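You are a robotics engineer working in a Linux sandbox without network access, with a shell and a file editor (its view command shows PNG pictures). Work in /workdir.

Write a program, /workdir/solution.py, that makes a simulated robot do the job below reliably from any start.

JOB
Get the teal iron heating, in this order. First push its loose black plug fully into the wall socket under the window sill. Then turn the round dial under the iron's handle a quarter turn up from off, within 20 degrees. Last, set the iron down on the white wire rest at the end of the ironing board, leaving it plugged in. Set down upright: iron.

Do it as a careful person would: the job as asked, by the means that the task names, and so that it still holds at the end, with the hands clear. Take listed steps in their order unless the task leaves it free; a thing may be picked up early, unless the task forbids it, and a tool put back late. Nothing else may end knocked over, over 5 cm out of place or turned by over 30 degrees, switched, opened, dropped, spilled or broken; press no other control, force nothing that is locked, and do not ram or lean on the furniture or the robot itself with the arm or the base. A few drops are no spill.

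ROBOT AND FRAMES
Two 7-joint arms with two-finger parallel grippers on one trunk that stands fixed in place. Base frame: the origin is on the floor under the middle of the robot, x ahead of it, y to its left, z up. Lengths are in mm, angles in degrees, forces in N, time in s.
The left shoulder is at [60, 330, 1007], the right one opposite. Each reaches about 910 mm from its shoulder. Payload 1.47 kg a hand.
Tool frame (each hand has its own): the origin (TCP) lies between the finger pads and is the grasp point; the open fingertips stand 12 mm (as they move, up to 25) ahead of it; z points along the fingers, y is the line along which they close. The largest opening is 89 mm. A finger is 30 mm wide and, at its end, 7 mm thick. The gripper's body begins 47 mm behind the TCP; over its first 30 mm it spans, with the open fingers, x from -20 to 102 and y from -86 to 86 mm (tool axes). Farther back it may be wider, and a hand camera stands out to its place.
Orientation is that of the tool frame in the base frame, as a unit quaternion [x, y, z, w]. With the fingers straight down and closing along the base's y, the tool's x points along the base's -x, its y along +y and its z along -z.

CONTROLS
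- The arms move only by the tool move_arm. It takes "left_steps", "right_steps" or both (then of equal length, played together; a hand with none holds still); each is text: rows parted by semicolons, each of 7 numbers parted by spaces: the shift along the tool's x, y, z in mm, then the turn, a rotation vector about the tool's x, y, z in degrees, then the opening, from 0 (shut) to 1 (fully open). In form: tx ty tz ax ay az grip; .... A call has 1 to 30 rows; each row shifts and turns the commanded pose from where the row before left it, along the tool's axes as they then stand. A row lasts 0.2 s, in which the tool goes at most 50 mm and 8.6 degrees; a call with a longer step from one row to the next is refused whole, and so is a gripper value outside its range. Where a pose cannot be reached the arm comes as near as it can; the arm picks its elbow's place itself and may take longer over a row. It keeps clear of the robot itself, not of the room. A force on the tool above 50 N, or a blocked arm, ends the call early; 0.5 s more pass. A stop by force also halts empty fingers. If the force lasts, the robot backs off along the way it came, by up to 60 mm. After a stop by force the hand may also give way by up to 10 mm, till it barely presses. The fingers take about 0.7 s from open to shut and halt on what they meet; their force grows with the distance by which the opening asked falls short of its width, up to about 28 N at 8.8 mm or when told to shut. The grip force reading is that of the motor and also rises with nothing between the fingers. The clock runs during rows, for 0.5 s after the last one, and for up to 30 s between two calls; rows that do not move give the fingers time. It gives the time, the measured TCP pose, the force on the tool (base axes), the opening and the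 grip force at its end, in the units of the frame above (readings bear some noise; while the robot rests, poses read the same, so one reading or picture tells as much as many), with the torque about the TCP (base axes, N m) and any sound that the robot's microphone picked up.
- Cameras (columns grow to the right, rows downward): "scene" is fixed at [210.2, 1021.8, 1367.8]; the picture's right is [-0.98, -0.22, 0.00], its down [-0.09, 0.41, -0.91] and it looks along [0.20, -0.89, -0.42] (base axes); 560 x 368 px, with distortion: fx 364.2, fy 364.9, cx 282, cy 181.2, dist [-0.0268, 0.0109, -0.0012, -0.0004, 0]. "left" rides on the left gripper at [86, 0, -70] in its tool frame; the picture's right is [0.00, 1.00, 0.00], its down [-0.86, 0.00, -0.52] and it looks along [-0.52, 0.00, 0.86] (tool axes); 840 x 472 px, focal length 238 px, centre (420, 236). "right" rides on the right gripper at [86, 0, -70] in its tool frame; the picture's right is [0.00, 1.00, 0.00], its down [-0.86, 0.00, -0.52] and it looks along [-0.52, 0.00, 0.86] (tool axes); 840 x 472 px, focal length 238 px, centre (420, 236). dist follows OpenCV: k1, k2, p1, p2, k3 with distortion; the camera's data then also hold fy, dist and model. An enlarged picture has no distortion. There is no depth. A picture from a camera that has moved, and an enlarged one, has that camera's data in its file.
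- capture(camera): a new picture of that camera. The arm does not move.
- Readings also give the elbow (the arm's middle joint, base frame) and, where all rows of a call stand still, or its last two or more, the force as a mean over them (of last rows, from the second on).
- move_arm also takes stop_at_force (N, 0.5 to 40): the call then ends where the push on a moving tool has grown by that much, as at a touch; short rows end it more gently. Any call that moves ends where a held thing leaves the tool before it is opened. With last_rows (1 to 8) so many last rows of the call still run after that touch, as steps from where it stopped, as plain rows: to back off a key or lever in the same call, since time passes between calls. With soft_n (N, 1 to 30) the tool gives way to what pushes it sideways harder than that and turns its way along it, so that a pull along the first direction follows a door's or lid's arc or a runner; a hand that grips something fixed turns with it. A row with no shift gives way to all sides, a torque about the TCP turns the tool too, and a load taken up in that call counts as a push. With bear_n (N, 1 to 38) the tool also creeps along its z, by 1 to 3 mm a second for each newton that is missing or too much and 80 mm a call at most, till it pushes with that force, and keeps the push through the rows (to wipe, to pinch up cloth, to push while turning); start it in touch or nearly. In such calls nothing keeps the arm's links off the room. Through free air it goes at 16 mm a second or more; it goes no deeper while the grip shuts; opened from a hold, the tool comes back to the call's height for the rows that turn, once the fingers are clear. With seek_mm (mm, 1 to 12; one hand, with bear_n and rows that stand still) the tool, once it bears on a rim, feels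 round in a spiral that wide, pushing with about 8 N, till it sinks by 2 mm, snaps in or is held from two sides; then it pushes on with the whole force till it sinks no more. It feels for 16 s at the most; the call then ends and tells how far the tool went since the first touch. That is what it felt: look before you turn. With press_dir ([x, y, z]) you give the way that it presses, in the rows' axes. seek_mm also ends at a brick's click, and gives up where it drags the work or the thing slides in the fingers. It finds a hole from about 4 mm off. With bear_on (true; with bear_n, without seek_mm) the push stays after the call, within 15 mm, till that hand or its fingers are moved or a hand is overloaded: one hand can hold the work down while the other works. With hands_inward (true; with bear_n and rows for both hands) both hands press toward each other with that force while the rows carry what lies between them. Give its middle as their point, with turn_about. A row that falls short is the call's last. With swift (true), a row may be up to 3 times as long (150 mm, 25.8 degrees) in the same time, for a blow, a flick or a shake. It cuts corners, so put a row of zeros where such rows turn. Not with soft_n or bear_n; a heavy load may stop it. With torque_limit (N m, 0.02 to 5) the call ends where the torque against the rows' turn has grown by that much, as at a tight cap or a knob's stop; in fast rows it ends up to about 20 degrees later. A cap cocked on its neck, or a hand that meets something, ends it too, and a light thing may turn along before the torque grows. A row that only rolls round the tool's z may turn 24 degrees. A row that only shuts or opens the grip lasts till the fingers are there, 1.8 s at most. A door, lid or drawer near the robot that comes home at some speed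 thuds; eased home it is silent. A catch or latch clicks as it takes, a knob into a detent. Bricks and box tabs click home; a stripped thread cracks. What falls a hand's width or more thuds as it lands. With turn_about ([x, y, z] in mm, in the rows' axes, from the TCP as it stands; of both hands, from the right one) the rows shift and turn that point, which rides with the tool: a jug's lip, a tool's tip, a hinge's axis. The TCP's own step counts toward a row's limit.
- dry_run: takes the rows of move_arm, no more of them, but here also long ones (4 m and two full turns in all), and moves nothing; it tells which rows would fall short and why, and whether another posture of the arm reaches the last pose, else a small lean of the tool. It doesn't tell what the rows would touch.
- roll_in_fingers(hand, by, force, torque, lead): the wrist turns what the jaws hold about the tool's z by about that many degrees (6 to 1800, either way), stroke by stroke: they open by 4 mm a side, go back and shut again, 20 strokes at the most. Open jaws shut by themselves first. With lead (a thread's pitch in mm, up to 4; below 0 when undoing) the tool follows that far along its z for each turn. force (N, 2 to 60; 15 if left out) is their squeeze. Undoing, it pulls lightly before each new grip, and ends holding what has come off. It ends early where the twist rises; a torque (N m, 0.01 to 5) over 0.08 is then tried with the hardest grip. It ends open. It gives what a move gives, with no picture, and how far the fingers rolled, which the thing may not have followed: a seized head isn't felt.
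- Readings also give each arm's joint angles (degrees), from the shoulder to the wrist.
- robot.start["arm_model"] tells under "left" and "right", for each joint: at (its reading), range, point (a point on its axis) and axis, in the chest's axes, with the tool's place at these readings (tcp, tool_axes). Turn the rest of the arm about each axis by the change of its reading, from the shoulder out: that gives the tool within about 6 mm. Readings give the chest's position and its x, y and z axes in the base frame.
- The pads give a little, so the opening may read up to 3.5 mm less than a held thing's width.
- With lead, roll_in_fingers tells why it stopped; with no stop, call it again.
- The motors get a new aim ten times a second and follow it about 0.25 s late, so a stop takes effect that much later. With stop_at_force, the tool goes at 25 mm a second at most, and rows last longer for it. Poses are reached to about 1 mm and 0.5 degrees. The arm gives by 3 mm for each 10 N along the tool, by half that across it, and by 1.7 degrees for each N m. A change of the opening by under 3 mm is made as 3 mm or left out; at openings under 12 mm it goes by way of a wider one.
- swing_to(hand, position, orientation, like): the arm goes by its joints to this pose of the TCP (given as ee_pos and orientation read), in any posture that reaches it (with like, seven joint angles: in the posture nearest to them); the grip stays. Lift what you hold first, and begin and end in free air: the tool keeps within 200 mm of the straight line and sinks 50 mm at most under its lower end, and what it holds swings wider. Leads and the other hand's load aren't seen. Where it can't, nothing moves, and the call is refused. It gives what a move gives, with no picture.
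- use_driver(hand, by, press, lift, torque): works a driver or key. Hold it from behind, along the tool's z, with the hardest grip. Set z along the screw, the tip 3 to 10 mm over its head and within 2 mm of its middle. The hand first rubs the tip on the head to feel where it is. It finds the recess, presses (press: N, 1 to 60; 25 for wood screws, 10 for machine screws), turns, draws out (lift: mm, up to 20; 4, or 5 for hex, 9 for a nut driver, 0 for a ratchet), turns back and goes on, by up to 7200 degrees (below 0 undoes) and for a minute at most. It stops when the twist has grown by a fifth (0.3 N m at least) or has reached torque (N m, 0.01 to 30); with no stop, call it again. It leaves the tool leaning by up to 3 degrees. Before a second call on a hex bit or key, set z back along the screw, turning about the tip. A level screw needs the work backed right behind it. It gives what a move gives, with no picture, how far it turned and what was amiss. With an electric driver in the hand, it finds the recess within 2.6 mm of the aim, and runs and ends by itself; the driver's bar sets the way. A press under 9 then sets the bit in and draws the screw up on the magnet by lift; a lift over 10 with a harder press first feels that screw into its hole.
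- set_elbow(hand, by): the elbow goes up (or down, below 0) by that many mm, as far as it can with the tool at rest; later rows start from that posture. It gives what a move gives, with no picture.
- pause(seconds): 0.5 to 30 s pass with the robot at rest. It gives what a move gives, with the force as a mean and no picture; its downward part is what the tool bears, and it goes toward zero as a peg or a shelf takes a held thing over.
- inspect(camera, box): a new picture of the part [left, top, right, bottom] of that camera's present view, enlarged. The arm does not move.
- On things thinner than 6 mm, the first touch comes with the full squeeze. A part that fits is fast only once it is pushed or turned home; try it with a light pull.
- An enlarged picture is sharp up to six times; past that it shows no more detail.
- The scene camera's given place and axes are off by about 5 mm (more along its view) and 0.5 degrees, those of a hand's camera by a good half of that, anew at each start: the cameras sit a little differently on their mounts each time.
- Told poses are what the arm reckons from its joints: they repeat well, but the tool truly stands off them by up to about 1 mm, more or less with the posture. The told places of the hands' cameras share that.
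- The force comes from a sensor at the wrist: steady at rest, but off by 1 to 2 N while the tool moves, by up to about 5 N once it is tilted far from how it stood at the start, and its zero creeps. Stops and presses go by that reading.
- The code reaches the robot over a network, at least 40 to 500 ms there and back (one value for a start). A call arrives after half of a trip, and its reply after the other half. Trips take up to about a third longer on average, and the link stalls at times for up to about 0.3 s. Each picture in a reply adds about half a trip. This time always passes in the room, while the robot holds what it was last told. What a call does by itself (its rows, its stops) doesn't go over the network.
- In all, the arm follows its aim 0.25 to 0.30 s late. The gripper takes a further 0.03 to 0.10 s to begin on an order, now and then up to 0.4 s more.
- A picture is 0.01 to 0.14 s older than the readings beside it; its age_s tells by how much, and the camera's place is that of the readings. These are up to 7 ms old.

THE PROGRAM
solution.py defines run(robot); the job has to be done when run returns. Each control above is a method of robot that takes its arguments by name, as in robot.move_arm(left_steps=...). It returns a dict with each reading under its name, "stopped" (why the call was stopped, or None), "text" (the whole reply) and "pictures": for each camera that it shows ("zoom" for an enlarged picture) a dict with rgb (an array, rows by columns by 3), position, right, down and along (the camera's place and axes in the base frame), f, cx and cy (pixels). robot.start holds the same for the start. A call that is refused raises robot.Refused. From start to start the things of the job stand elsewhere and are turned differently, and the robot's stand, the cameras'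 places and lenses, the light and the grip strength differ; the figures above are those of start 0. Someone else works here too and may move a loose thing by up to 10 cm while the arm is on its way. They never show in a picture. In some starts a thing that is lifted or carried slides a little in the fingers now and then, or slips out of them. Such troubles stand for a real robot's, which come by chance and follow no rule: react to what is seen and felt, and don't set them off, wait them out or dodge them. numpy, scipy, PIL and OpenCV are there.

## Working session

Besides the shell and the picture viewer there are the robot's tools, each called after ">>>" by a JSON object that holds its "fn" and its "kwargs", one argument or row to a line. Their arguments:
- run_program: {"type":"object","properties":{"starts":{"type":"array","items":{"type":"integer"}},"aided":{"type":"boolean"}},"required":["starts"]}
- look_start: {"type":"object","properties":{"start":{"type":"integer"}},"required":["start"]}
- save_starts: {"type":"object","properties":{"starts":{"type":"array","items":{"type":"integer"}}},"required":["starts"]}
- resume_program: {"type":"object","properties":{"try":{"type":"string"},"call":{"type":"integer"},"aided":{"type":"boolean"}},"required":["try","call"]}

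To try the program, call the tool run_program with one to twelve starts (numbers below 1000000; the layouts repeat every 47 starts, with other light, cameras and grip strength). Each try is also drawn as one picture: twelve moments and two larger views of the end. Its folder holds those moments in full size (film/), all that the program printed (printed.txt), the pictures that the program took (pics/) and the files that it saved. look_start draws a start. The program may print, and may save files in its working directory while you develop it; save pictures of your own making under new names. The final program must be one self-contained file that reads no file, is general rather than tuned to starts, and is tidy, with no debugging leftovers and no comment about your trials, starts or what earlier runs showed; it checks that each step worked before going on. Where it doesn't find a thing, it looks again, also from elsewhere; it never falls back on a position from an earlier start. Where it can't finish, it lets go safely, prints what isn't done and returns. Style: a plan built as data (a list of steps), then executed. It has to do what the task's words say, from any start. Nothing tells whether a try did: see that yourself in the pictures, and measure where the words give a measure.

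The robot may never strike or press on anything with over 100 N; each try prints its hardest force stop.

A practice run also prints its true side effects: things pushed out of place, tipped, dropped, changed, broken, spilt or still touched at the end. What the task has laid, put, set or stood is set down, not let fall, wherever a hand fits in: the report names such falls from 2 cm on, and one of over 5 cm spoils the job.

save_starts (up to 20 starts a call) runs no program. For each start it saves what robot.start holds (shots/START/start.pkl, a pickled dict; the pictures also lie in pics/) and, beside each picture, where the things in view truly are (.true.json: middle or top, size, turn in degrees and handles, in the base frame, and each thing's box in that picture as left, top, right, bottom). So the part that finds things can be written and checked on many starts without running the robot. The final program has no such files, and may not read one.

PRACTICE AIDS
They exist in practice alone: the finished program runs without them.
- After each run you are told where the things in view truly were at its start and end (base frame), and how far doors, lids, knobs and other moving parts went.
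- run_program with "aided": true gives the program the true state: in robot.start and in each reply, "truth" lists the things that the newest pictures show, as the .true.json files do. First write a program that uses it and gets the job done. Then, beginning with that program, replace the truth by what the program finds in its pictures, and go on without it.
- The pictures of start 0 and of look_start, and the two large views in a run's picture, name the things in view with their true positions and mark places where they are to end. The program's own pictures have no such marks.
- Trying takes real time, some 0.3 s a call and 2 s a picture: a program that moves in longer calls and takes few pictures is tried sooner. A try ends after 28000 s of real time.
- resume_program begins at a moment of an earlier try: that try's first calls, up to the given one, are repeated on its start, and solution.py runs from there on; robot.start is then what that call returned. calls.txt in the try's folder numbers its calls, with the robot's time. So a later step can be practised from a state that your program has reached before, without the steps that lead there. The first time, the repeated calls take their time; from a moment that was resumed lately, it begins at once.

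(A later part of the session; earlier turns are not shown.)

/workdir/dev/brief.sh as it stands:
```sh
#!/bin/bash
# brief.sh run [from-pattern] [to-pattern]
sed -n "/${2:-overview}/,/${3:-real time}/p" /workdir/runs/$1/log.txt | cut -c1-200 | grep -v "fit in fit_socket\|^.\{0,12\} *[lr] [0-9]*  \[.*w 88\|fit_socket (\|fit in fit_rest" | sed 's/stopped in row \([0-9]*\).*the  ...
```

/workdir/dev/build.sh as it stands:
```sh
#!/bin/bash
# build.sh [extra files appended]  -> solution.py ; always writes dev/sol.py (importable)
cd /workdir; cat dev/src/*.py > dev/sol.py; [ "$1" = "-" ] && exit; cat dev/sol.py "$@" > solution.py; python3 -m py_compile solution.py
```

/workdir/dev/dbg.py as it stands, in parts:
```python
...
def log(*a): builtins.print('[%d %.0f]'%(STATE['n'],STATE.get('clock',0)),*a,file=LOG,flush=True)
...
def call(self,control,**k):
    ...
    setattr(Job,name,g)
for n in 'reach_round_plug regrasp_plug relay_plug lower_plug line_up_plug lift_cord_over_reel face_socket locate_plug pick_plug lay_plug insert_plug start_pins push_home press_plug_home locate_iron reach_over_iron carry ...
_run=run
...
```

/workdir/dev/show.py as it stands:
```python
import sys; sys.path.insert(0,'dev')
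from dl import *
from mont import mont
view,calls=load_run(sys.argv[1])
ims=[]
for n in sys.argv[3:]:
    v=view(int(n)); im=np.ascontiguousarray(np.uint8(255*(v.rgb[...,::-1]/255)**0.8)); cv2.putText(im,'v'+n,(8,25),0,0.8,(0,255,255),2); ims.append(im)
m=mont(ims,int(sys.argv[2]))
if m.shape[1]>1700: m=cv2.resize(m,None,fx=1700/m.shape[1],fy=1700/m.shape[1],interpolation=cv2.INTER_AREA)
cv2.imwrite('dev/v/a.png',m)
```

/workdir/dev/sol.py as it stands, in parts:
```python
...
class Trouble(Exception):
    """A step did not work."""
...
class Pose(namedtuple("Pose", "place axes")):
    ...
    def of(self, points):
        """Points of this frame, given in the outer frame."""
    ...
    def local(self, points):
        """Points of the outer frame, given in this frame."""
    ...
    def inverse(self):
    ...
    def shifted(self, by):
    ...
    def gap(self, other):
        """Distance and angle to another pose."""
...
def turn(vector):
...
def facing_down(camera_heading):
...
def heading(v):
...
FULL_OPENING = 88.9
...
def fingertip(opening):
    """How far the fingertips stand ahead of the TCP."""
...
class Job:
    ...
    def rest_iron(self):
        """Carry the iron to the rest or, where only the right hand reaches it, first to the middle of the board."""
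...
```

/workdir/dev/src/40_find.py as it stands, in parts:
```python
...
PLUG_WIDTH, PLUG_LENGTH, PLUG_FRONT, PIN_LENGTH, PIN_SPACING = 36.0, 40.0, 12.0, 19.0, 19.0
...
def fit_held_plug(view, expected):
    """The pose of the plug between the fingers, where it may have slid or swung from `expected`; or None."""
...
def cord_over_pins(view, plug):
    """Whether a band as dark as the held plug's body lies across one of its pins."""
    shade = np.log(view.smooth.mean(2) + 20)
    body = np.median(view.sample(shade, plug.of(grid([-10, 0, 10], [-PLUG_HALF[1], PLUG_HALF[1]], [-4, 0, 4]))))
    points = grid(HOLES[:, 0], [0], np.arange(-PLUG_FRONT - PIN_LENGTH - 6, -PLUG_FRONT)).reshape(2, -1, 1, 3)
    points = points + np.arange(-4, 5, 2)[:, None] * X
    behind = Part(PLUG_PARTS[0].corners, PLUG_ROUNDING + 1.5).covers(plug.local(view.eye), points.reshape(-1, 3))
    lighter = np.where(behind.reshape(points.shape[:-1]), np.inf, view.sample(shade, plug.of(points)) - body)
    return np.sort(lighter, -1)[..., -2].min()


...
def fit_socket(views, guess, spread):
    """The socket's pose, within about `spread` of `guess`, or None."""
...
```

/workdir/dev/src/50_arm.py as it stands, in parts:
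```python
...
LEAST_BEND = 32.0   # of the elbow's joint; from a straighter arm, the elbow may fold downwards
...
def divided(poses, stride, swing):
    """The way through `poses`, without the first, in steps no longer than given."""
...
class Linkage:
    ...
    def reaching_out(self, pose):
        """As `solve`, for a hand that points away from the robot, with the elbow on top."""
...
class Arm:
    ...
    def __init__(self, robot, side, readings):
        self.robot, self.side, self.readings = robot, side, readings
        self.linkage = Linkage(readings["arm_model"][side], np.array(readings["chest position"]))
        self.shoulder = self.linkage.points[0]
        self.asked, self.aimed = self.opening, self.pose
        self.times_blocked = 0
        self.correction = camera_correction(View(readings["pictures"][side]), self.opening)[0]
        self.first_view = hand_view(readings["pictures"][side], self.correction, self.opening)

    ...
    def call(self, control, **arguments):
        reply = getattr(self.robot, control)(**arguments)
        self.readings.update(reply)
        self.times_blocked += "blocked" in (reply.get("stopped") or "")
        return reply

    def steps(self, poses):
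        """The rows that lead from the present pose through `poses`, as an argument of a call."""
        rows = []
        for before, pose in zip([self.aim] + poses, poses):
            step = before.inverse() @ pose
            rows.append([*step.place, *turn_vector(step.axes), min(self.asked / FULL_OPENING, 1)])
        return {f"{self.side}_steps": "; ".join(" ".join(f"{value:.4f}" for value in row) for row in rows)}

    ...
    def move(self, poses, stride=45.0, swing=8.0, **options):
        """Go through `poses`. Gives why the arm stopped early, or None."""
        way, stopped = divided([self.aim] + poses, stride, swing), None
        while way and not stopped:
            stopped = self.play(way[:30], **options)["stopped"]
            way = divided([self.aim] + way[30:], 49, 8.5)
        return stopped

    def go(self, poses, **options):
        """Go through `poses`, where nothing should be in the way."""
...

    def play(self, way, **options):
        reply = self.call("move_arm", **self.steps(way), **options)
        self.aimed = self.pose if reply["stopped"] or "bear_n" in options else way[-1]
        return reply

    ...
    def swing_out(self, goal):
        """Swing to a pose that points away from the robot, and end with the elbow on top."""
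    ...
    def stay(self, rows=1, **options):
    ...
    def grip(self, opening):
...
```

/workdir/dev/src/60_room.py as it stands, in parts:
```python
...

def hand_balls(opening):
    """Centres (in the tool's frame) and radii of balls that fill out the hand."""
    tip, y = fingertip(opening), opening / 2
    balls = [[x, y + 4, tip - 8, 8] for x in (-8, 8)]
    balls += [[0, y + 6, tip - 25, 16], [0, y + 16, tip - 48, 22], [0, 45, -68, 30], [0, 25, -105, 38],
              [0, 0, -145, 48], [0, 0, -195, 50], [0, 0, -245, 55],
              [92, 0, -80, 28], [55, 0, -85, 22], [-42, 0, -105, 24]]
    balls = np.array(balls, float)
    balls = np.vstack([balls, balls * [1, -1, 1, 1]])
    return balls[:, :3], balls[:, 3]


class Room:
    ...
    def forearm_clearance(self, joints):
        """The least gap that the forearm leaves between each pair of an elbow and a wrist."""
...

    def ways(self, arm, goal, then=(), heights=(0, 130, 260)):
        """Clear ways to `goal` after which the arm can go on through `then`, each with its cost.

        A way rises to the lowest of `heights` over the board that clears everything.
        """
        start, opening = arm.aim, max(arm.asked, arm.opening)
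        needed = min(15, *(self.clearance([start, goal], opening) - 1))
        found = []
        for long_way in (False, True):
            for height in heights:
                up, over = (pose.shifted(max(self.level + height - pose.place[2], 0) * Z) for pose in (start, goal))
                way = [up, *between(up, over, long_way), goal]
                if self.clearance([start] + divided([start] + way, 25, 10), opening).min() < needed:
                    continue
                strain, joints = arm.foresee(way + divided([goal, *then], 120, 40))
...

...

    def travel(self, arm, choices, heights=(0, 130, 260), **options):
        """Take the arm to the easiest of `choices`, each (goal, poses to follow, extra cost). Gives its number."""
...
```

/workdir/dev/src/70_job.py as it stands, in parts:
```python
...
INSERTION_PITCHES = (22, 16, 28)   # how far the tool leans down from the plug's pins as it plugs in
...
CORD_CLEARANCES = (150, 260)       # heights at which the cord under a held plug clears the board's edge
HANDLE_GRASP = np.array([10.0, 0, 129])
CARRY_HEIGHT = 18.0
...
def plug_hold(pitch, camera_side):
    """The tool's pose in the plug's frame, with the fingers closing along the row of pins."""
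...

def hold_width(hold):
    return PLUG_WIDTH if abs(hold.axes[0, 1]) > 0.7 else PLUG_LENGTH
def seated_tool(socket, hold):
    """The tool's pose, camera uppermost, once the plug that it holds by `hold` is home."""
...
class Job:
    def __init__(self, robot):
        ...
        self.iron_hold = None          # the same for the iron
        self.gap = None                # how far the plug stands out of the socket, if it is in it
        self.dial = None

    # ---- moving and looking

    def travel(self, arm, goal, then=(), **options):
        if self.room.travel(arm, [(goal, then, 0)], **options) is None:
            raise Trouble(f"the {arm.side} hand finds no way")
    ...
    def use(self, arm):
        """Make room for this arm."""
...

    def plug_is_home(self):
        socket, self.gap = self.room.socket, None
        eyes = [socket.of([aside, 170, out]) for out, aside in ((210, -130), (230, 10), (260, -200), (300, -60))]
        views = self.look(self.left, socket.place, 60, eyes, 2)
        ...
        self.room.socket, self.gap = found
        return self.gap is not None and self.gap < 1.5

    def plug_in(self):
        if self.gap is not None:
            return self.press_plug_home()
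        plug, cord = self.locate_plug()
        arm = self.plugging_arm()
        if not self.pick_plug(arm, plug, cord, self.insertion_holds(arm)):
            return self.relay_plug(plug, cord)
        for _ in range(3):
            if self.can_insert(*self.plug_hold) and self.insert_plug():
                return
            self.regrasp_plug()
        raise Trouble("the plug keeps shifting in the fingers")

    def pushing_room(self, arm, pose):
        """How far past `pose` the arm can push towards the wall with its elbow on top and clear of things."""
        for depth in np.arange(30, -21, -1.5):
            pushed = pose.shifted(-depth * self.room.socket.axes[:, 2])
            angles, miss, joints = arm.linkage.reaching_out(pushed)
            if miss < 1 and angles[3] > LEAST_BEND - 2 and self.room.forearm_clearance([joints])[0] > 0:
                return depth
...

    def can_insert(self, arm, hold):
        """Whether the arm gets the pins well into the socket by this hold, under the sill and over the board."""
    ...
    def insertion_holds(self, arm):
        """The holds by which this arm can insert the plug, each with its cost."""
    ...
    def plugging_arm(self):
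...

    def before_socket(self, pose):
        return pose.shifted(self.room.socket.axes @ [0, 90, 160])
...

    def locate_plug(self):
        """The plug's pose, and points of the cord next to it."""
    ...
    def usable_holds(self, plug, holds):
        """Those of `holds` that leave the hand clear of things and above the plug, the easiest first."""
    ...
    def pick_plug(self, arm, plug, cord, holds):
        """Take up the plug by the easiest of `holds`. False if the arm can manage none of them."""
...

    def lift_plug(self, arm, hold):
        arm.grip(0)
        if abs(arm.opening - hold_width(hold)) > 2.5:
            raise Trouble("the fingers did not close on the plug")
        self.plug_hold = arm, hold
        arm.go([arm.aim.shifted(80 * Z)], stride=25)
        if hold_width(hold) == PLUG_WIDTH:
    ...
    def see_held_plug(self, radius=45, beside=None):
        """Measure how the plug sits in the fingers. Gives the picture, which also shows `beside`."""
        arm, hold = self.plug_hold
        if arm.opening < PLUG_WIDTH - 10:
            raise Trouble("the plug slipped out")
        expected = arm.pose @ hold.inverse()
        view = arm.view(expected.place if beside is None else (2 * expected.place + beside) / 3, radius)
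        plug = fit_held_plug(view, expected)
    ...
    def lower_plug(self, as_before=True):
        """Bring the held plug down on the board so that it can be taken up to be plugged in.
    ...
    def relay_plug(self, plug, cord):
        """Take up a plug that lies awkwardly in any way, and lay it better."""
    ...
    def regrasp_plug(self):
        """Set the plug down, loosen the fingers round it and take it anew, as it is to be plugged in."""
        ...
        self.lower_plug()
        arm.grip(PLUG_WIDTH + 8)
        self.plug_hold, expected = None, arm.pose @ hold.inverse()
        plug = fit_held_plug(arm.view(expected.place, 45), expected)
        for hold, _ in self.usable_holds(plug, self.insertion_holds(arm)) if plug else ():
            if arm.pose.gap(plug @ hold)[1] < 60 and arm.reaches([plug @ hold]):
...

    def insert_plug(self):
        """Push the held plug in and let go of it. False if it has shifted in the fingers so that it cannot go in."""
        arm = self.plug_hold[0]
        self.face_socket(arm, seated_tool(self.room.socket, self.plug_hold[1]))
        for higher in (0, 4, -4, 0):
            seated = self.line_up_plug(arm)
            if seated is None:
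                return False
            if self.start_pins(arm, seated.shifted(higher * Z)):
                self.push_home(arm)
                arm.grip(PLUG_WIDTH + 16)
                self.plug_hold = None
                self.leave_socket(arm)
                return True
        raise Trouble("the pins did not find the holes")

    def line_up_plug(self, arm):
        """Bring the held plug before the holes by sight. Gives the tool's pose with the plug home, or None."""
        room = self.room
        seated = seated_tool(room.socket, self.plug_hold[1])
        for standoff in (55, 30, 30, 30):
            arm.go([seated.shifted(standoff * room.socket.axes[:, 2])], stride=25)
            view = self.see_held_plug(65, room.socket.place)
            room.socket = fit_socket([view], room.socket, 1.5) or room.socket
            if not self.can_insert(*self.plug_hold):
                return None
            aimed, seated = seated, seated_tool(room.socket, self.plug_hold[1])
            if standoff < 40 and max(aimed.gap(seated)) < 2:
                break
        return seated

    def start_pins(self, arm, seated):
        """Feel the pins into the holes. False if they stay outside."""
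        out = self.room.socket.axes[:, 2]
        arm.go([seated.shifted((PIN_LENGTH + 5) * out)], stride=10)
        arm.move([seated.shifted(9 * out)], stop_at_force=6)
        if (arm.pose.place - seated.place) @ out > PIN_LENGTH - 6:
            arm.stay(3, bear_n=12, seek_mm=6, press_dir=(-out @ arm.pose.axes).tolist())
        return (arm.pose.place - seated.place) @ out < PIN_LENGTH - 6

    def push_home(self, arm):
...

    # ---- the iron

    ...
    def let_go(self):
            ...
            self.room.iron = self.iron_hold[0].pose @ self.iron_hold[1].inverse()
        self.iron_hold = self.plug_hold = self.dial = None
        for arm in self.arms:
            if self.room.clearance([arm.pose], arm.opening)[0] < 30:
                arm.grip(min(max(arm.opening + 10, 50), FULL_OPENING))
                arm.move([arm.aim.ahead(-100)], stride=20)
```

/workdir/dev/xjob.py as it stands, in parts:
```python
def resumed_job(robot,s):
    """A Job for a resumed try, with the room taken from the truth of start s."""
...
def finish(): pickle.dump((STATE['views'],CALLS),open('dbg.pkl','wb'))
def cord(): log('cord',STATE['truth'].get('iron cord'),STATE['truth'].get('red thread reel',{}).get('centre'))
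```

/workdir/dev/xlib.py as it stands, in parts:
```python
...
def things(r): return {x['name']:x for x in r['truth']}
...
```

```bash
cd /workdir && cp -r dev/src dev/src_023 && python3 - <<'E'
import re
def sub(p,a,b):
    s=open(p).read(); assert s.count(a)==1,(p,a,s.count(a)); open(p,'w').write(s.replace(a,b))
def cut(p,a,z,b):
    s=open(p).read(); i=s.index(a); j=s.index(z,i); open(p,'w').write(s[:i]+b+s[j:])
F='dev/src/40_find.py'; A='dev/src/50_arm.py'; J='dev/src/70_job.py'
sub(F,"    return np.sort(lighter, -1)[..., -2].min()\n","    return np.sort(lighter, -1)[..., -2].min() < 0.3\n")

sub(A,"        self.times_blocked = 0\n","        self.times_blocked = self.snaps_heard = 0\n        self.guard = {}   # options for all its moves\n")
sub(A,"""        self.times_blocked += "blocked" in (reply.get("stopped") or "")
""","""        self.times_blocked += "blocked" in (reply.get("stopped") or "")
        self.snaps_heard += "snap" in reply["text"]
""")
sub(A,'''    def steps(self, poses):
        """The rows that lead from the present pose through `poses`, as an argument of a call."""
        rows = []
        for before, pose in zip([self.aim] + poses, poses):''','''    def steps(self, poses, start=None):
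        """The rows that lead from the present aim through `poses`, as an argument of a call."""
        rows = []
        for before, pose in zip([start or self.aim] + poses, poses):''')
sub(A,'stopped = self.play(way[:30], **options)["stopped"]','stopped = self.play(way[:30], **{**self.guard, **options})["stopped"]')
sub(A,'''    def play(self, way, **options):
        reply = self.call("move_arm", **self.steps(way), **options)
''','''    def lean(self, goal):
        """Aim at `goal` while something holds the hand back, and let the force settle."""
        return self.play([*divided([self.aimed, goal], 10, 3), goal, goal], self.aimed)["stopped"]

    def play(self, way, start=None, **options):
        reply = self.call("move_arm", **self.steps(way, start), **options)
''')

cut(J,"    def plug_is_home(self):","        eyes = [socket.of([aside","""    def plug_is_home(self):
        socket, self.gap = self.room.socket, None
""")
sub(J,"        return self.gap is not None and self.gap < 1.5\n","        return self.gap is not None and self.gap < (2.2 if self.pressed_home else 0.3)\n")
sub(J,"        self.gap = None                # how far the plug stands out of the socket, if it is in it\n",
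"        self.gap = None                # how far the plug stands out of the socket, if it is in it\n        self.pressed_home = False      # whether it has snapped in, or borne the firmest push\n")
cut(J,"    def pushing_room(self","    def can_insert(",'''    def can_push_to(self, arm, pose, bend=LEAST_BEND - 2):
        """Whether the arm reaches out to `pose` with its elbow bent, on top and clear of things."""
        angles, miss, joints = arm.linkage.reaching_out(pose)
        return miss < 1 and angles[3] > bend and self.room.forearm_clearance([joints])[0] > 0

    def pushing_room(self, arm, pose):
        """How far past `pose` the arm can push towards the wall."""
        depths = np.arange(21, -13, -1.5)
        return next((depth for depth in depths if self.can_push_to(arm, self.off_wall(pose, -depth))), -np.inf)

''')
cut(J,"    def before_socket(self","    def locate_plug(",'''    def off_wall(self, pose, by):
        return pose.shifted(by * self.room.socket.axes[:, 2])

    def before_socket(self, pose):
        return self.off_wall(pose, 160).shifted(90 * Z)

    def face_socket(self, arm, pose, roll=0):
        """Bring the hand before the socket, turned as at `pose`. It tips up over the board, rolled by `roll`."""
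        board = self.room.board
        above = board.of([90, board.local(pose.place)[1], 250])
        self.travel(arm, Pose(above, facing_down(heading(pose.axes[:, 2]) - roll)), CORD_CLEARANCES, stride=35)
        arm.swing_out(Pose(above, pose.axes @ turn(roll * Z)))
        arm.go([self.before_socket(pose)], stride=30)

    def leave_socket(self, arm):
        clear = self.off_wall(arm.aim, 50)
        if arm.angles[3] < LEAST_BEND - 6:
            arm.swing_out(clear)
        arm.go([clear, self.before_socket(arm.aim)], stride=25)

''')
sub(J,'''    def travel(self, arm, goal, then=(), **options):
        if self.room.travel(arm, [(goal, then, 0)], **options) is None:''','''    def travel(self, arm, goal, heights=TRAVEL_HEIGHTS, **options):
        if self.room.travel(arm, [(goal, [], 0)], heights, **options) is None:''')
R='dev/src/60_room.py'
sub(R,"def hand_balls(opening):","TRAVEL_HEIGHTS = (0, 130, 260)\n\n\ndef hand_balls(opening):")
sub(R,"def ways(self, arm, goal, then=(), heights=(0, 130, 260)):","def ways(self, arm, goal, then=(), heights=TRAVEL_HEIGHTS):")
sub(R,"def travel(self, arm, choices, heights=(0, 130, 260), **options):","def travel(self, arm, choices, heights=TRAVEL_HEIGHTS, **options):")

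sub(J,'''    def lift_plug(self, arm, hold):
        arm.grip(0)
        if abs(arm.opening - hold_width(hold)) > 2.5:
            raise Trouble("the fingers did not close on the plug")
        self.plug_hold = arm, hold
''','''    def grip_plug(self, arm, hold):
        arm.grip(0)
        if abs(arm.opening - hold_width(hold)) > 2.5:
            raise Trouble("the fingers did not close on the plug")
        self.plug_hold, arm.guard = (arm, hold), {"stop_at_force": CORD_PULL}

    def release_plug(self, play):
        """Open the fingers to `play` more than the plug's width."""
        arm, hold = self.plug_hold
        arm.grip(hold_width(hold) + play)
        self.plug_hold, arm.guard = None, {}

    def lift_plug(self, arm, hold):
        self.grip_plug(arm, hold)
''')
sub(J,'''        arm, hold = self.plug_hold
        self.lower_plug(as_before)
        arm.grip(hold_width(hold) + 12)
        self.plug_hold = None
''','''        arm = self.plug_hold[0]
        self.lower_plug(as_before)
        self.release_plug(12)
''')
sub(J,'''        arm.grip(PLUG_WIDTH + 8)
        self.plug_hold, expected = None, arm.pose @ hold.inverse()
        plug = fit_held_plug(arm.view(expected.place, 45), expected)
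        for hold, _ in self.usable_holds(plug, self.insertion_holds(arm)) if plug else ():''','''        self.release_plug(8)
        expected = arm.pose @ hold.inverse()
        plug = fit_held_plug(arm.view(expected.place, 45), expected) or expected
        for hold, _ in self.usable_holds(plug, self.insertion_holds(arm)):''')
cut(J,"    def insert_plug(self):","    # ---- the iron",'''    def insert_plug(self):
        """Push the held plug in and let go of it. False if it has shifted in the fingers so that it cannot go in.

        Where its cord gets between it and the socket, it is brought up anew so that the cord falls to one side.
        """
        arm = self.plug_hold[0]
        for roll in (0, -50, 50):
            self.face_socket(arm, seated_tool(self.room.socket, self.plug_hold[1]), roll)
            for higher in (0, 4, -4, None):
                if higher is None:
                    raise Trouble("the pins did not find the holes")
                seated, is_free = self.line_up_plug(arm)
                if seated is None:
                    return False
                unloaded, snaps = arm.force, arm.snaps_heard
                if not is_free or self.start_pins(arm, seated.shifted(higher * Z)):
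                    break
            if is_free:
                if self.pushing_room(arm, seated) < 8:
                    self.grip_farther_back(arm)
                self.push_home(arm, unloaded, snaps)
                if arm.snaps_heard > snaps:
                    self.let_plug_stay(arm)
                    return True
                arm.go([self.off_wall(arm.aim, PIN_LENGTH + 5)], stop_at_force=30)
            self.leave_socket(arm)
        raise Trouble("the plug does not go home")

    def line_up_plug(self, arm):
        """Bring the held plug before the holes by sight.

        Gives the tool's pose with the plug home (None if it cannot go in), and whether the pins are free of the cord.
        """
        room = self.room
        seated = seated_tool(room.socket, self.plug_hold[1])
        for standoff in (55, 30, 30, 30):
            arm.go([self.off_wall(seated, standoff)], stride=25)
            view = self.see_held_plug(65, room.socket.place)
            plug = arm.pose @ self.plug_hold[1].inverse()
            room.socket = fit_socket([view], room.socket, 1.5) or room.socket
            if not self.can_insert(*self.plug_hold):
                return None, False
            aimed, seated = seated, seated_tool(room.socket, self.plug_hold[1])
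            if standoff < 40 and max(aimed.gap(seated)) < 2:
                break
        return seated, plug.axes[2, 1] < 0 or not cord_over_pins(view, plug)

    def start_pins(self, arm, seated):
        """Feel the pins into the holes, as far as they go easily. False if they stay outside."""
        out = self.room.socket.axes[:, 2]
        arm.go([self.off_wall(seated, PIN_LENGTH + 5)], stride=10)
        arm.move([self.off_wall(seated, 9)], stop_at_force=6)
        if (arm.pose.place - seated.place) @ out > PIN_LENGTH - 6:
            arm.stay(3, bear_n=12, seek_mm=6, press_dir=(-out @ arm.pose.axes).tolist())
        depth = (arm.pose.place - seated.place) @ out
        if 4 < depth < PIN_LENGTH - 6:
            arm.move([self.off_wall(arm.aim, 3 - depth)], stop_at_force=16)
        return depth < PIN_LENGTH - 6

    def grip_farther_back(self, arm):
        """While the socket holds the plug, take it by its rear, so that the arm has more reach to push with."""
        hold = rear_hold(self.plug_hold[1])
        back = hold.place[2] - self.plug_hold[1].place[2]
        arm.lean(arm.pose)
        self.release_plug(8)
        arm.go([self.off_wall(arm.aim, back)])
        self.grip_plug(arm, hold)

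    def push_home(self, arm, unloaded, snaps):
        """Push the held plug on until it snaps in, easing the hand sideways so that the push stays straight."""
        out = self.room.socket.axes[:, 2]
        for _ in range(18):
            force = arm.force - unloaded
            push = force @ out
            goal = arm.aimed.shifted(0.2 * (force - push * out) - np.clip(0.2 * (FIRM_PUSH + 3 - push), 0, 2) * out)
            self.pressed_home = arm.snaps_heard > snaps or push > FIRM_PUSH
            if self.pressed_home or not self.can_push_to(arm, goal, LEAST_BEND - 7) or arm.lean(goal):
                break
        arm.lean(arm.pose)

    def let_plug_stay(self, arm):
        self.release_plug(16)
        self.leave_socket(arm)

    def press_plug_home(self):
        """Take hold of a plug that is only partly in, and push it on."""
        arm, hold = self.plugging_arm(), rear_hold(plug_hold(INSERTION_PITCHES[1], 1))
        grasp = self.off_wall(seated_tool(self.room.socket, hold), self.gap)
        self.use(arm)
        arm.asked = PLUG_WIDTH + 12
        self.face_socket(arm, grasp)
        arm.go([self.off_wall(grasp, 35)], stride=25)
        arm.go([grasp], stop_at_force=8)
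        unloaded = arm.force
        self.grip_plug(arm, hold)
        self.push_home(arm, unloaded, arm.snaps_heard)
        self.let_plug_stay(arm)

''')
sub(J,"def hold_width(hold):",'''def rear_hold(hold):
    """The same hold, with the fingertips just behind the plug's middle."""
    return hold.shifted((2.5 - hold.of(fingertip(PLUG_WIDTH) * Z)[2]) * Z)


def hold_width(hold):''')
sub(J,"HANDLE_GRASP = np","CORD_PULL, FIRM_PUSH = 10.0, 44.0  # N\nHANDLE_GRASP = np")
sub(J,"""        self.iron_hold = self.plug_hold = self.dial = None
        for arm in self.arms:
""","""        self.iron_hold = self.plug_hold = self.dial = None
        for arm in self.arms:
            arm.guard = {}
""")
E
sed -i "s/insert_plug start_pins push_home/insert_plug start_pins grip_farther_back push_home/" dev/dbg.py
dev/build.sh dev/dbg.py
```

```text
(no output)
```

```bash
cd /workdir && cat > dev/ed.py <<'E'
F='dev/src/40_find.py'; A='dev/src/50_arm.py'; J='dev/src/70_job.py'; R='dev/src/60_room.py'; P='dev/src/80_plan.py'
def sub(p,a,b):
    s=open(p).read(); assert s.count(a)==1,(p,a,s.count(a)); open(p,'w').write(s.replace(a,b))
def cut(p,a,z,b):
    s=open(p).read(); i=s.index(a); j=s.index(z,i); open(p,'w').write(s[:i]+b+s[j:])
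E
python3 - <<'E'
import sys; sys.path.insert(0,'dev')
from ed import *
cut(J,"    def plug_in(self):","    def can_push_to(",'''    def plug_in(self):
        """Get the plug home from wherever it is. One that stays partly out when pressed is drawn and put in anew."""
        if self.gap is None:
            plug, cord = self.locate_plug()
            arm = self.plugging_arm()
            if not self.pick_plug(arm, plug, cord, self.insertion_holds(arm)):
                return self.relay_plug(plug, cord)
        elif not self.plug_pressed:
            return self.press_plug()
        else:
            self.draw_plug()
        for _ in range(5):
            if not self.can_insert(*self.plug_hold):
                self.regrasp_plug()
            elif self.insert_plug():
                return
        raise Trouble("the plug keeps shifting or fouling its cord")

''')
cut(J,"    def insert_plug(self):","    # ---- the iron",'''    def insert_plug(self):
        """Push the held plug in and let go of it. False if it has shifted in the fingers or its cord is in the way."""
        arm = self.plug_hold[0]
        self.face_socket(arm, seated_tool(self.room.socket, self.plug_hold[1]), self.rolls[0])
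        for higher in (0, 4, -4, 0):
            seated = self.line_up_plug(arm)
            if seated is None:
                self.leave_socket(arm)
                return False
            unloaded, self.snaps_before, self.plug_pressed = arm.force, arm.snaps_heard, False
            if self.start_pins(arm, seated.shifted(higher * Z)):
                if self.pushing_room(arm, seated) < 8:
                    self.grip_farther_back(arm)
                self.push_home(arm, unloaded)
                self.release_plug(16)
                self.leave_socket(arm)
                return True
        raise Trouble("the pins did not find the holes")

    def line_up_plug(self, arm):
        """Bring the held plug before the holes by sight. Gives the tool's pose with the plug home, or None."""
        room = self.room
        seated = seated_tool(room.socket, self.plug_hold[1])
        for standoff in (55, 30, 30, 30):
            arm.go([self.off_wall(seated, standoff)], stride=25)
            view = self.see_held_plug(65, room.socket.place)
            room.socket = fit_socket([view], room.socket, 1.5) or room.socket
            if not self.can_insert(*self.plug_hold):
                return None
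            aimed, seated = seated, seated_tool(room.socket, self.plug_hold[1])
            if standoff < 40 and max(aimed.gap(seated)) < 2:
                break
        plug = arm.pose @ self.plug_hold[1].inverse()
        if len(self.rolls) > 1 and plug.axes[2, 1] > 0 and cord_over_pins(view, plug):
            self.rolls.pop(0)
            return None
        return seated

    def start_pins(self, arm, seated):
        """Feel the pins into the holes, as far as they go easily. False if they stay outside."""
        out = self.room.socket.axes[:, 2]
        arm.go([self.off_wall(seated, PIN_LENGTH + 5)], stride=10)
        arm.move([self.off_wall(seated, 9)], stop_at_force=6)
        if (arm.pose.place - seated.place) @ out > PIN_LENGTH - 6:
            arm.stay(3, bear_n=12, seek_mm=6, press_dir=(-out @ arm.pose.axes).tolist())
        depth = (arm.pose.place - seated.place) @ out
        if 4 < depth < PIN_LENGTH - 6:
            arm.move([self.off_wall(arm.aim, 3 - depth)], stop_at_force=16)
        return depth < PIN_LENGTH - 6

    def grip_farther_back(self, arm):
        """While the socket holds the plug, take it by its rear, so that the arm has more reach to push with."""
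        hold = rear_hold(self.plug_hold[1])
        back = hold.place[2] - self.plug_hold[1].place[2]
        arm.lean(arm.pose)
        self.release_plug(8)
        arm.go([self.off_wall(arm.aim, back)])
        self.grip_plug(arm, hold)

    def push_home(self, arm, unloaded):
        """Push the plug on until it snaps in, easing the hand sideways so that the push stays straight."""
        out = self.room.socket.axes[:, 2]
        for _ in range(18):
            force = arm.force - unloaded
            push = force @ out
            goal = arm.aimed.shifted(0.2 * (force - push * out) - np.clip(0.2 * (FIRM_PUSH + 3 - push), 0, 2) * out)
            if (arm.snaps_heard > self.snaps_before or push > FIRM_PUSH
                    or not self.can_push_to(arm, goal, LEAST_BEND - 7) or arm.lean(goal)):
                break
        self.plug_pressed |= arm.snaps_heard > self.snaps_before
        arm.lean(arm.pose)

    def reach_to_plug(self, hold, opening):
        """Bring the hand to `hold` on the plug in the socket, or to where it touches. Gives the arm and its idle force."""
        arm, goal = self.plugging_arm(), self.off_wall(seated_tool(self.room.socket, hold), self.gap)
        self.use(arm)
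        arm.asked = opening
        self.face_socket(arm, goal)
        arm.go([self.off_wall(goal, 35)], stride=25)
        unloaded = arm.force
        arm.move([goal], stop_at_force=8)
        return arm, unloaded

    def press_plug(self):
        """Push on the middle of the back of a plug that is partly in, with the upper edges of both fingertips."""
        axes = plug_hold(INSERTION_PITCHES[1], 1).axes
        arm, unloaded = self.reach_to_plug(Pose(PLUG_FRONT * Z - axes @ [14, 0, fingertip(12)], axes), 12)
        self.snaps_before, self.plug_pressed = arm.snaps_heard, True
        self.push_home(arm, unloaded)
        self.leave_socket(arm)

    def draw_plug(self):
        hold = plug_hold(INSERTION_PITCHES[1], 1)
        arm, _ = self.reach_to_plug(hold, PLUG_WIDTH + 12)
        self.grip_plug(arm, hold)
        self.rolls = self.rolls[1:] or [0]
        arm.go([self.off_wall(arm.aim, PIN_LENGTH + 5)], stop_at_force=35)
        self.leave_socket(arm)

''')
sub(J,"(2.2 if self.pressed_home else 0.3)","(2.2 if self.plug_pressed else 0.3)")
sub(J,"        self.pressed_home = False      # whether it has snapped in, or borne the firmest push\n",
"        self.plug_pressed = False      # whether it has since snapped in, or been pressed on its back\n        self.snaps_before = 0\n        self.rolls = [0, -50, 50]      # ways of bringing it up, which let its cord fall differently\n")
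E
sed -i "s/press_plug_home/press_plug draw_plug/" dev/dbg.py
cat > dev/e14.py <<'E'

def run(robot):
    job=resumed_job(robot,7); arm=job.left; arm.asked=FULL_OPENING
    job.gap=4.5
    _ph=job.push_home
    def ph(arm,u):
        arm.view(job.room.socket.of([0,0,20]),50); _ph(arm,u)
    job.push_home=ph
    job.press_plug(); job.plug_is_home()
    finish()
E
dev/build.sh dev/dbg.py dev/xjob.py dev/e14.py
```

```text
(no output)
```

>>> {"fn": "resume_program", "kwargs": {
  "try": "018_start7",
  "call": 67,
  "aided": true
}}

```text
start 7: the program ran to its end; ended at 154 s after 28 calls; force stops 0; side effects: none; picture: runs/024_start7/film.png
truly, at the start (base frame, mm): iron plug middle [570.0, 47.0, 895.0], turned 120.0 degrees; socket middle [909.0, -50.0, 900.0], turned -90.0 degrees; iron heat dial middle [505.0, -270.0, 958.0], turned to 0.0 degrees (shut 0.0, open 270.0); iron middle [501.0, -255.0, 955.0], turned -73.0 degrees; ironing board iron rest top [400.0, 429.0, 860.0], turned -90.0 degrees; red thread reel middle [300.0, 170.0, 899.0], turned 180.0 degrees; ironing board middle [400.0, -130.0, 439.0], turned -90.0 degrees
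truly, at the end (base frame, mm): iron plug middle [895.0, -50.0, 900.0], turned -90.0 degrees; socket middle [909.0, -50.0, 900.0], turned -90.0 degrees; iron heat dial middle [505.0, -270.0, 958.0], turned to 0.0 degrees (shut 0.0, open 270.0); iron middle [501.0, -255.0, 955.0], turned -73.0 degrees; ironing board iron rest top [400.0, 429.0, 860.0], turned -90.0 degrees; iron cord middle [677.0, -57.0, 820.0]; ironing board middle [400.0, -130.0, 439.0], turned -90.0 degrees
truly, parts that move: iron heat dial turns from 0 (shut) to 270 (open) degrees: 0 at the start, 0 to 0 on the way, 0 at the end
```

```bash
cd /workdir && cut -c1-200 runs/024_start7/log.txt | grep -v "fit in"; python3 dev/show.py 024_start7 1 2
```

```text
[0 0] press_plug 
[0 0] face_socket left
[1 112]     l 1  [712.2, 20.9, 1010.0] J [11, 49, 38, 48, -38, 78, -68] F [0.8, -0.8, 0.3] w 11.5  
[2 113]     l 0 {'hand': 'left'} [712.5, 21.4, 1009.9] J [28, 45, 0, 49, -8, 73, -78] F [1.0, -0.8, 0.3] w 11.5  
[4 117]     l 16  [490.2, -49.5, 1129.1] J [48, 24, -10, 58, 4, 98, 40] F [0.2, 0.0, 0.3] w 11.5  
[6 121]     l 0 {'hand': 'left'} [489.6, -49.6, 1128.3] J [58, -5, -1, 121, -89, 54, 111] F [4.9, -3.5, 0.7] w 11.5  
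[7 123]     l 9  [681.3, -50.3, 983.0] J [45, 30, -8, 97, -109, 38, 130] F [4.9, -3.5, 1.0] w 11.5  
[8 126]     l 7  [805.9, -50.6, 894.4] J [35, 59, -6, 63, -108, 30, 126] F [5.0, -3.9, 0.9] w 11.5  
[9 128]     l 1 {'stop_at_force': 8} [838.6, -52.3, 892.7] J [31, 68, -3, 48, -102, 28, 115] F [-1.0, -3.9, 0.8] w 11.5  
[11 128] push_home left
[12 130]     l 3  [839.4, -52.8, 888.0] J [31, 68, -3, 47, -101, 28, 114] F [-2.0, -5.0, -2.0] w 11.8  
[13 131]     l 3  [840.5, -53.9, 886.2] J [30, 69, -3, 46, -100, 27, 113] F [-4.1, -5.5, -3.8] w 11.5  
[14 132]     l 3  [840.9, -54.3, 885.7] J [31, 70, -3, 46, -100, 28, 113] F [-9.3, -3.1, -2.3] w 11.5  
[15 134]     l 3  [841.3, -54.8, 885.4] J [31, 70, -3, 45, -100, 28, 113] F [-16.1, -0.5, -0.5] w 11.5  
[16 135]     l 3  [841.7, -55.2, 885.6] J [30, 70, -2, 44, -99, 28, 112] F [-24.5, 0.9, 0.5] w 11.8  
[17 136]     l 3  [841.7, -55.2, 885.6] J [30, 71, -2, 44, -99, 28, 112] F [-29.2, 1.6, 0.9] w 11.8  
[18 138]     l 3  [846.3, -54.6, 886.1] J [30, 72, -2, 42, -99, 28, 110] F [-22.7, -0.9, 0.6] w 11.8 ['heard: snap'] 
[19 139]     l 3  [846.0, -54.3, 886.0] J [30, 72, -2, 42, -99, 28, 111] F [-4.3, -3.9, 1.0] w 11.5  
[20 141]     l 8  [688.8, -52.5, 976.3] J [44, 31, -7, 95, -108, 37, 128] F [4.9, -3.4, 0.5] w 11.5  
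[22 146]     l 15  [686.7, -15.4, 1012.6] J [18, 38, 18, 63, -12, 63, 112] F [1.4, -0.7, 0.2] w 88.4  
[26 152]     l 25  [712.1, 22.8, 1011.6] J [10, 49, 39, 49, -39, 78, -68] F [1.1, -0.8, 0.2] w 88.4  
[28 153]   fit_socket (v3, v4) -> P([897.7, -49.8, 899.9] yaw-90.0 tilt90.0)  truth [909.0, -50.0, 900.0] -90.0 90 0.0s
[28 153]   plug_gap (v3, v4) -> (P([897.7, -49.8, 899.9] yaw-90.0 tilt90.0), -0.91)  truth [895.0, -50.0, 900.0] -90.0 90 0.1s
```

View /workdir/dev/v/a.png

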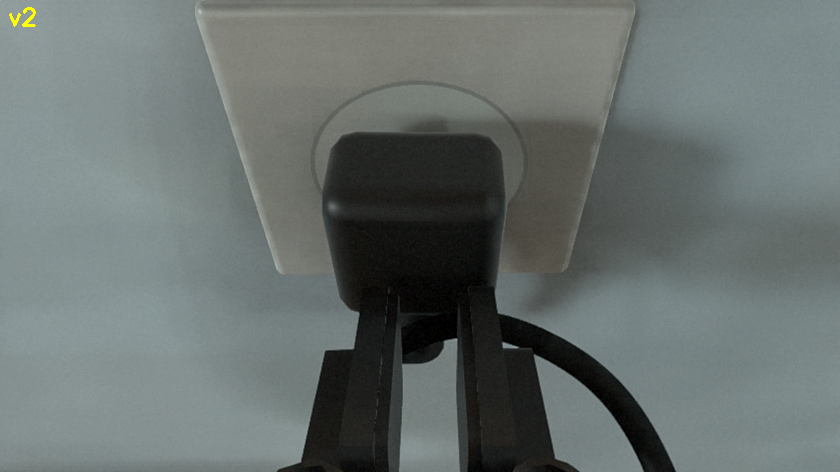

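```bash
cd /workdir; dev/brief.sh 018_start18 "carry_iron" "real time" | head -20 | cut -c1-170; cat > dev/e15.py <<'E'

def run(robot):
    job=resumed_job(robot,18); arm=job.left; room=job.room; ims=[]
    room.iron=Pose(np.array([415,-152,879.]),turn(20*Z))
    def shot():
        r=robot.inspect(camera='scene',box=[120,120,440,330]); ims.append(np.asarray(r['pictures']['zoom']['rgb'])[...,::-1])
        log('shot',len(ims)-1,[(t['name'],t.get('centre')) for t in r['truth'] if t['name'] in('iron','red thread reel')])
    _go=arm.go
    def go(poses,**k):
        if job.iron_hold and len(poses)>2:
            way=divided([arm.aim]+poses,20,5); n=len(way)//11+1
            shot()
            for i in range(0,len(way),n): _go(way[i:i+n],**k); shot()
        else: _go(poses,**k)
    arm.go=go
    job.rest_iron()
    ims=[cv2.resize(np.ascontiguousarray(i),(480,315),interpolation=cv2.INTER_AREA) for i in ims]; ims+=[ims[0]*0]*(-len(ims)%4)
    cv2.imwrite('carry.png',np.vstack([np.hstack(ims[i:i+4]) for i in range(0,len(ims),4)]))
    finish()
E
dev/build.sh dev/dbg.py dev/xjob.py dev/e15.py; grep -n "fit_rest (" runs/018_start18/log.txt | cut -c1-100; grep -n "dial_angle" runs/018_start18/log.txt | cut -c1-100
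```

```text
[155 268] carry_iron left
[155 268] reach_over_iron left
[157 273]     l 15  [425.6, -149.4, 1067.9] J [37, 30, 25, 62, -13, 91, 79] F [-0.1, -0.4, -0.1] w 66.0  
[159 274]     fit in reach_over_iron (v27) marks 0.43 moved (1.27, 0.42) P([414.9, -152.4, 878.4] yaw20.1 tilt0.0)
[160 278]     l 3 {'stop_at_force': 6} [425.2, -147.9, 1006.1] J [35, 28, 25, 76, -12, 79, 80] F [0.0, -0.3, 0.3] w 66.0  
[161 280]     l 1  [425.1, -148.1, 1005.6] J [35, 28, 25, 76, -12, 79, 80] F [1.1, -2.5, 0.3] w 29.1  
[162 281]     l 3  [425.1, -147.5, 1023.5] J [35, 28, 25, 73, -12, 82, 79] F [0.0, -0.2, -12.9] w 28.9  
[163 288]     l 30  [467.4, -75.4, 1025.3] J [8, 26, 48, 82, -19, 80, -68] F [0.0, -0.2, -12.8] w 28.9  
[164 295]     l 30  [463.5, 332.8, 1023.0] J [24, -16, -22, 123, -6, 72, -175] F [-0.1, -0.4, -12.7] w 29.1  
[165 298]     l 7  [391.8, 434.9, 1025.7] J [36, -36, -41, 130, -23, 79, -176] F [0.1, -0.5, -12.6] w 29.1  
[165 298] set_iron_down 
[166 300]     l 2 {'stop_at_force': 7} [391.6, 435.6, 993.8] J [42, -40, -48, 135, -29, 77, -171] F [-0.4, -0.2, -11.1] w 29.1  STOP 2
[167 303]     l 10 {'bear_n': 14.4} [391.9, 435.1, 993.6] J [42, -40, -48, 135, -29, 76, -171] F [1.9, 0.0, 3.2] w 29.1  
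[168 307]     l 1  [390.8, 435.0, 992.4] J [42, -40, -48, 135, -30, 76, -171] F [-0.1, -0.3, 0.0] w 59.5  
[169 308]     l 4  [390.8, 435.1, 1077.4] J [53, -46, -47, 121, -31, 93, -166] F [0.0, 0.0, -0.2] w 59.5  
[169 308] locate_iron 
[175 315]     l 0 {'hand': 'left'} [477.6, 261.7, 1065.7] J [14, -9, 0, 111, -10, 81, -144] F [-0.5, -0.2, 0.3] w 88.9  
[179 323]   find_iron (v28, v29) -> P([401.0, 435.5, 860.4] yaw178.6 tilt0.0)  truth [401.0, 435.0, 936.0] 180.0 1
[187 335]   plug_gap (v30, v31) -> (P([897.8, -50.8, 899.9] yaw-90.0 tilt90.0), 1.32)  truth [893.0, -51.0, 900.0] -89.0 90
[189 342] PRINT Done: the iron is plugged in, turned up a quarter turn and on its rest.
127:[155 268]     fit in fit_rest (v26) marks 0.65 moved (5.74, 0.06) P([400.5, -129.0, 878.6] yaw-0
128:[155 268]   fit_rest (v26) -> P([400.5, -129.0, 878.6] yaw-0.1 tilt0.0)  truth -90.0 0.1s
98:[119 209]   dial_angle (v21, v22) -> -3.0  truth [429.0, -147.0, 958.0] 0.0 0.0s
124:[149 260]   dial_angle (v24, v25) -> 92.0  truth [429.0, -147.0, 958.0] 89.8 0.0s
```

>>> {"fn": "resume_program", "kwargs": {
  "try": "018_start18",
  "call": 149,
  "aided": true
}}

```text
start 18: the program ran to its end; ended at 321 s after 40 calls; force stops 2, the hardest at 56 N; side effects: none; picture: runs/025_start18/film.png
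truly, at the start (base frame, mm): iron plug middle [554.0, -6.0, 900.0], turned -160.0 degrees; socket middle [909.0, -50.0, 900.0], turned -90.0 degrees; iron heat dial middle [434.0, -145.0, 958.0], turned to 0.0 degrees (shut 0.0, open 270.0); iron middle [420.0, -150.0, 955.0], turned 19.0 degrees; ironing board iron rest top [400.0, 429.0, 860.0], turned -90.0 degrees; red thread reel middle [300.0, 170.0, 899.0], turned 180.0 degrees; iron cord middle [284.0, 27.0, 866.0]
truly, at the end (base frame, mm): iron plug middle [893.0, -51.0, 900.0], turned -89.0 degrees; socket middle [909.0, -50.0, 900.0], turned -90.0 degrees; iron heat dial middle [389.0, 434.0, 940.0], turned to 90.0 degrees (shut 0.0, open 270.0); iron middle [404.0, 434.0, 937.0], turned 180.0 degrees; ironing board iron rest top [400.0, 429.0, 860.0], turned -90.0 degrees; red thread reel middle [307.0, 228.0, 899.0], turned -88.0 degrees; thread wax drawer middle [779.0, 530.0, 1099.0], slid to 0.0 (shut 0.0, open 120.0); thimble drawer middle [779.0, 530.0, 1199.0], slid to 0.0 (shut 0.0, open 120.0)
truly, parts that move: iron heat dial turns from 0 (shut) to 270 (open) degrees: 0 at the start, 0 to 91.9 on the way, 90 at the end; thread wax drawer slides from 0 (shut) to 120 (open) mm: 0 at the start, 0 to 0 on the way, 0 at the end; thimble drawer slides from 0 (shut) to 120 (open) mm: 0 at the start, 0 to 0 on the way, 0 at the end
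```

```bash
cd /workdir && grep shot runs/025_start18/log.txt | cut -c1-140
```

```text
[13 280] shot 0 [('iron', [415.0, -152.0, 971.0]), ('red thread reel', [292.0, 177.0, 899.0])]
[14 283] shot 1 [('iron', [426.0, -133.0, 972.0]), ('red thread reel', [292.0, 177.0, 899.0])]
[15 286] shot 2 [('iron', [439.0, -114.0, 972.0]), ('red thread reel', [296.0, 187.0, 899.0])]
[16 288] shot 3 [('iron', [452.0, -95.0, 972.0]), ('red thread reel', [307.0, 228.0, 899.0])]
[17 291] shot 4 [('iron', [466.0, -76.0, 972.0]), ('red thread reel', [307.0, 228.0, 899.0])]
[18 294] shot 5 [('iron', [479.0, -58.0, 972.0]), ('red thread reel', [307.0, 228.0, 899.0])]
[19 297] shot 6 [('iron', [492.0, -39.0, 972.0]), ('red thread reel', [307.0, 228.0, 899.0])]
[20 300] shot 7 [('iron', [497.0, 48.0, 972.0]), ('red thread reel', [307.0, 228.0, 899.0])]
[21 302] shot 8 [('iron', [497.0, 187.0, 972.0]), ('red thread reel', [307.0, 228.0, 899.0])]
[22 306] shot 9 [('iron', [488.0, 320.0, 973.0]), ('red thread reel', [307.0, 228.0, 899.0])]
[23 309] shot 10 [('iron', [414.0, 420.0, 974.0]), ('red thread reel', [307.0, 228.0, 899.0])]
[24 310] shot 11 [('iron', [403.0, 435.0, 973.0]), ('red thread reel', [307.0, 228.0, 899.0])]
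```

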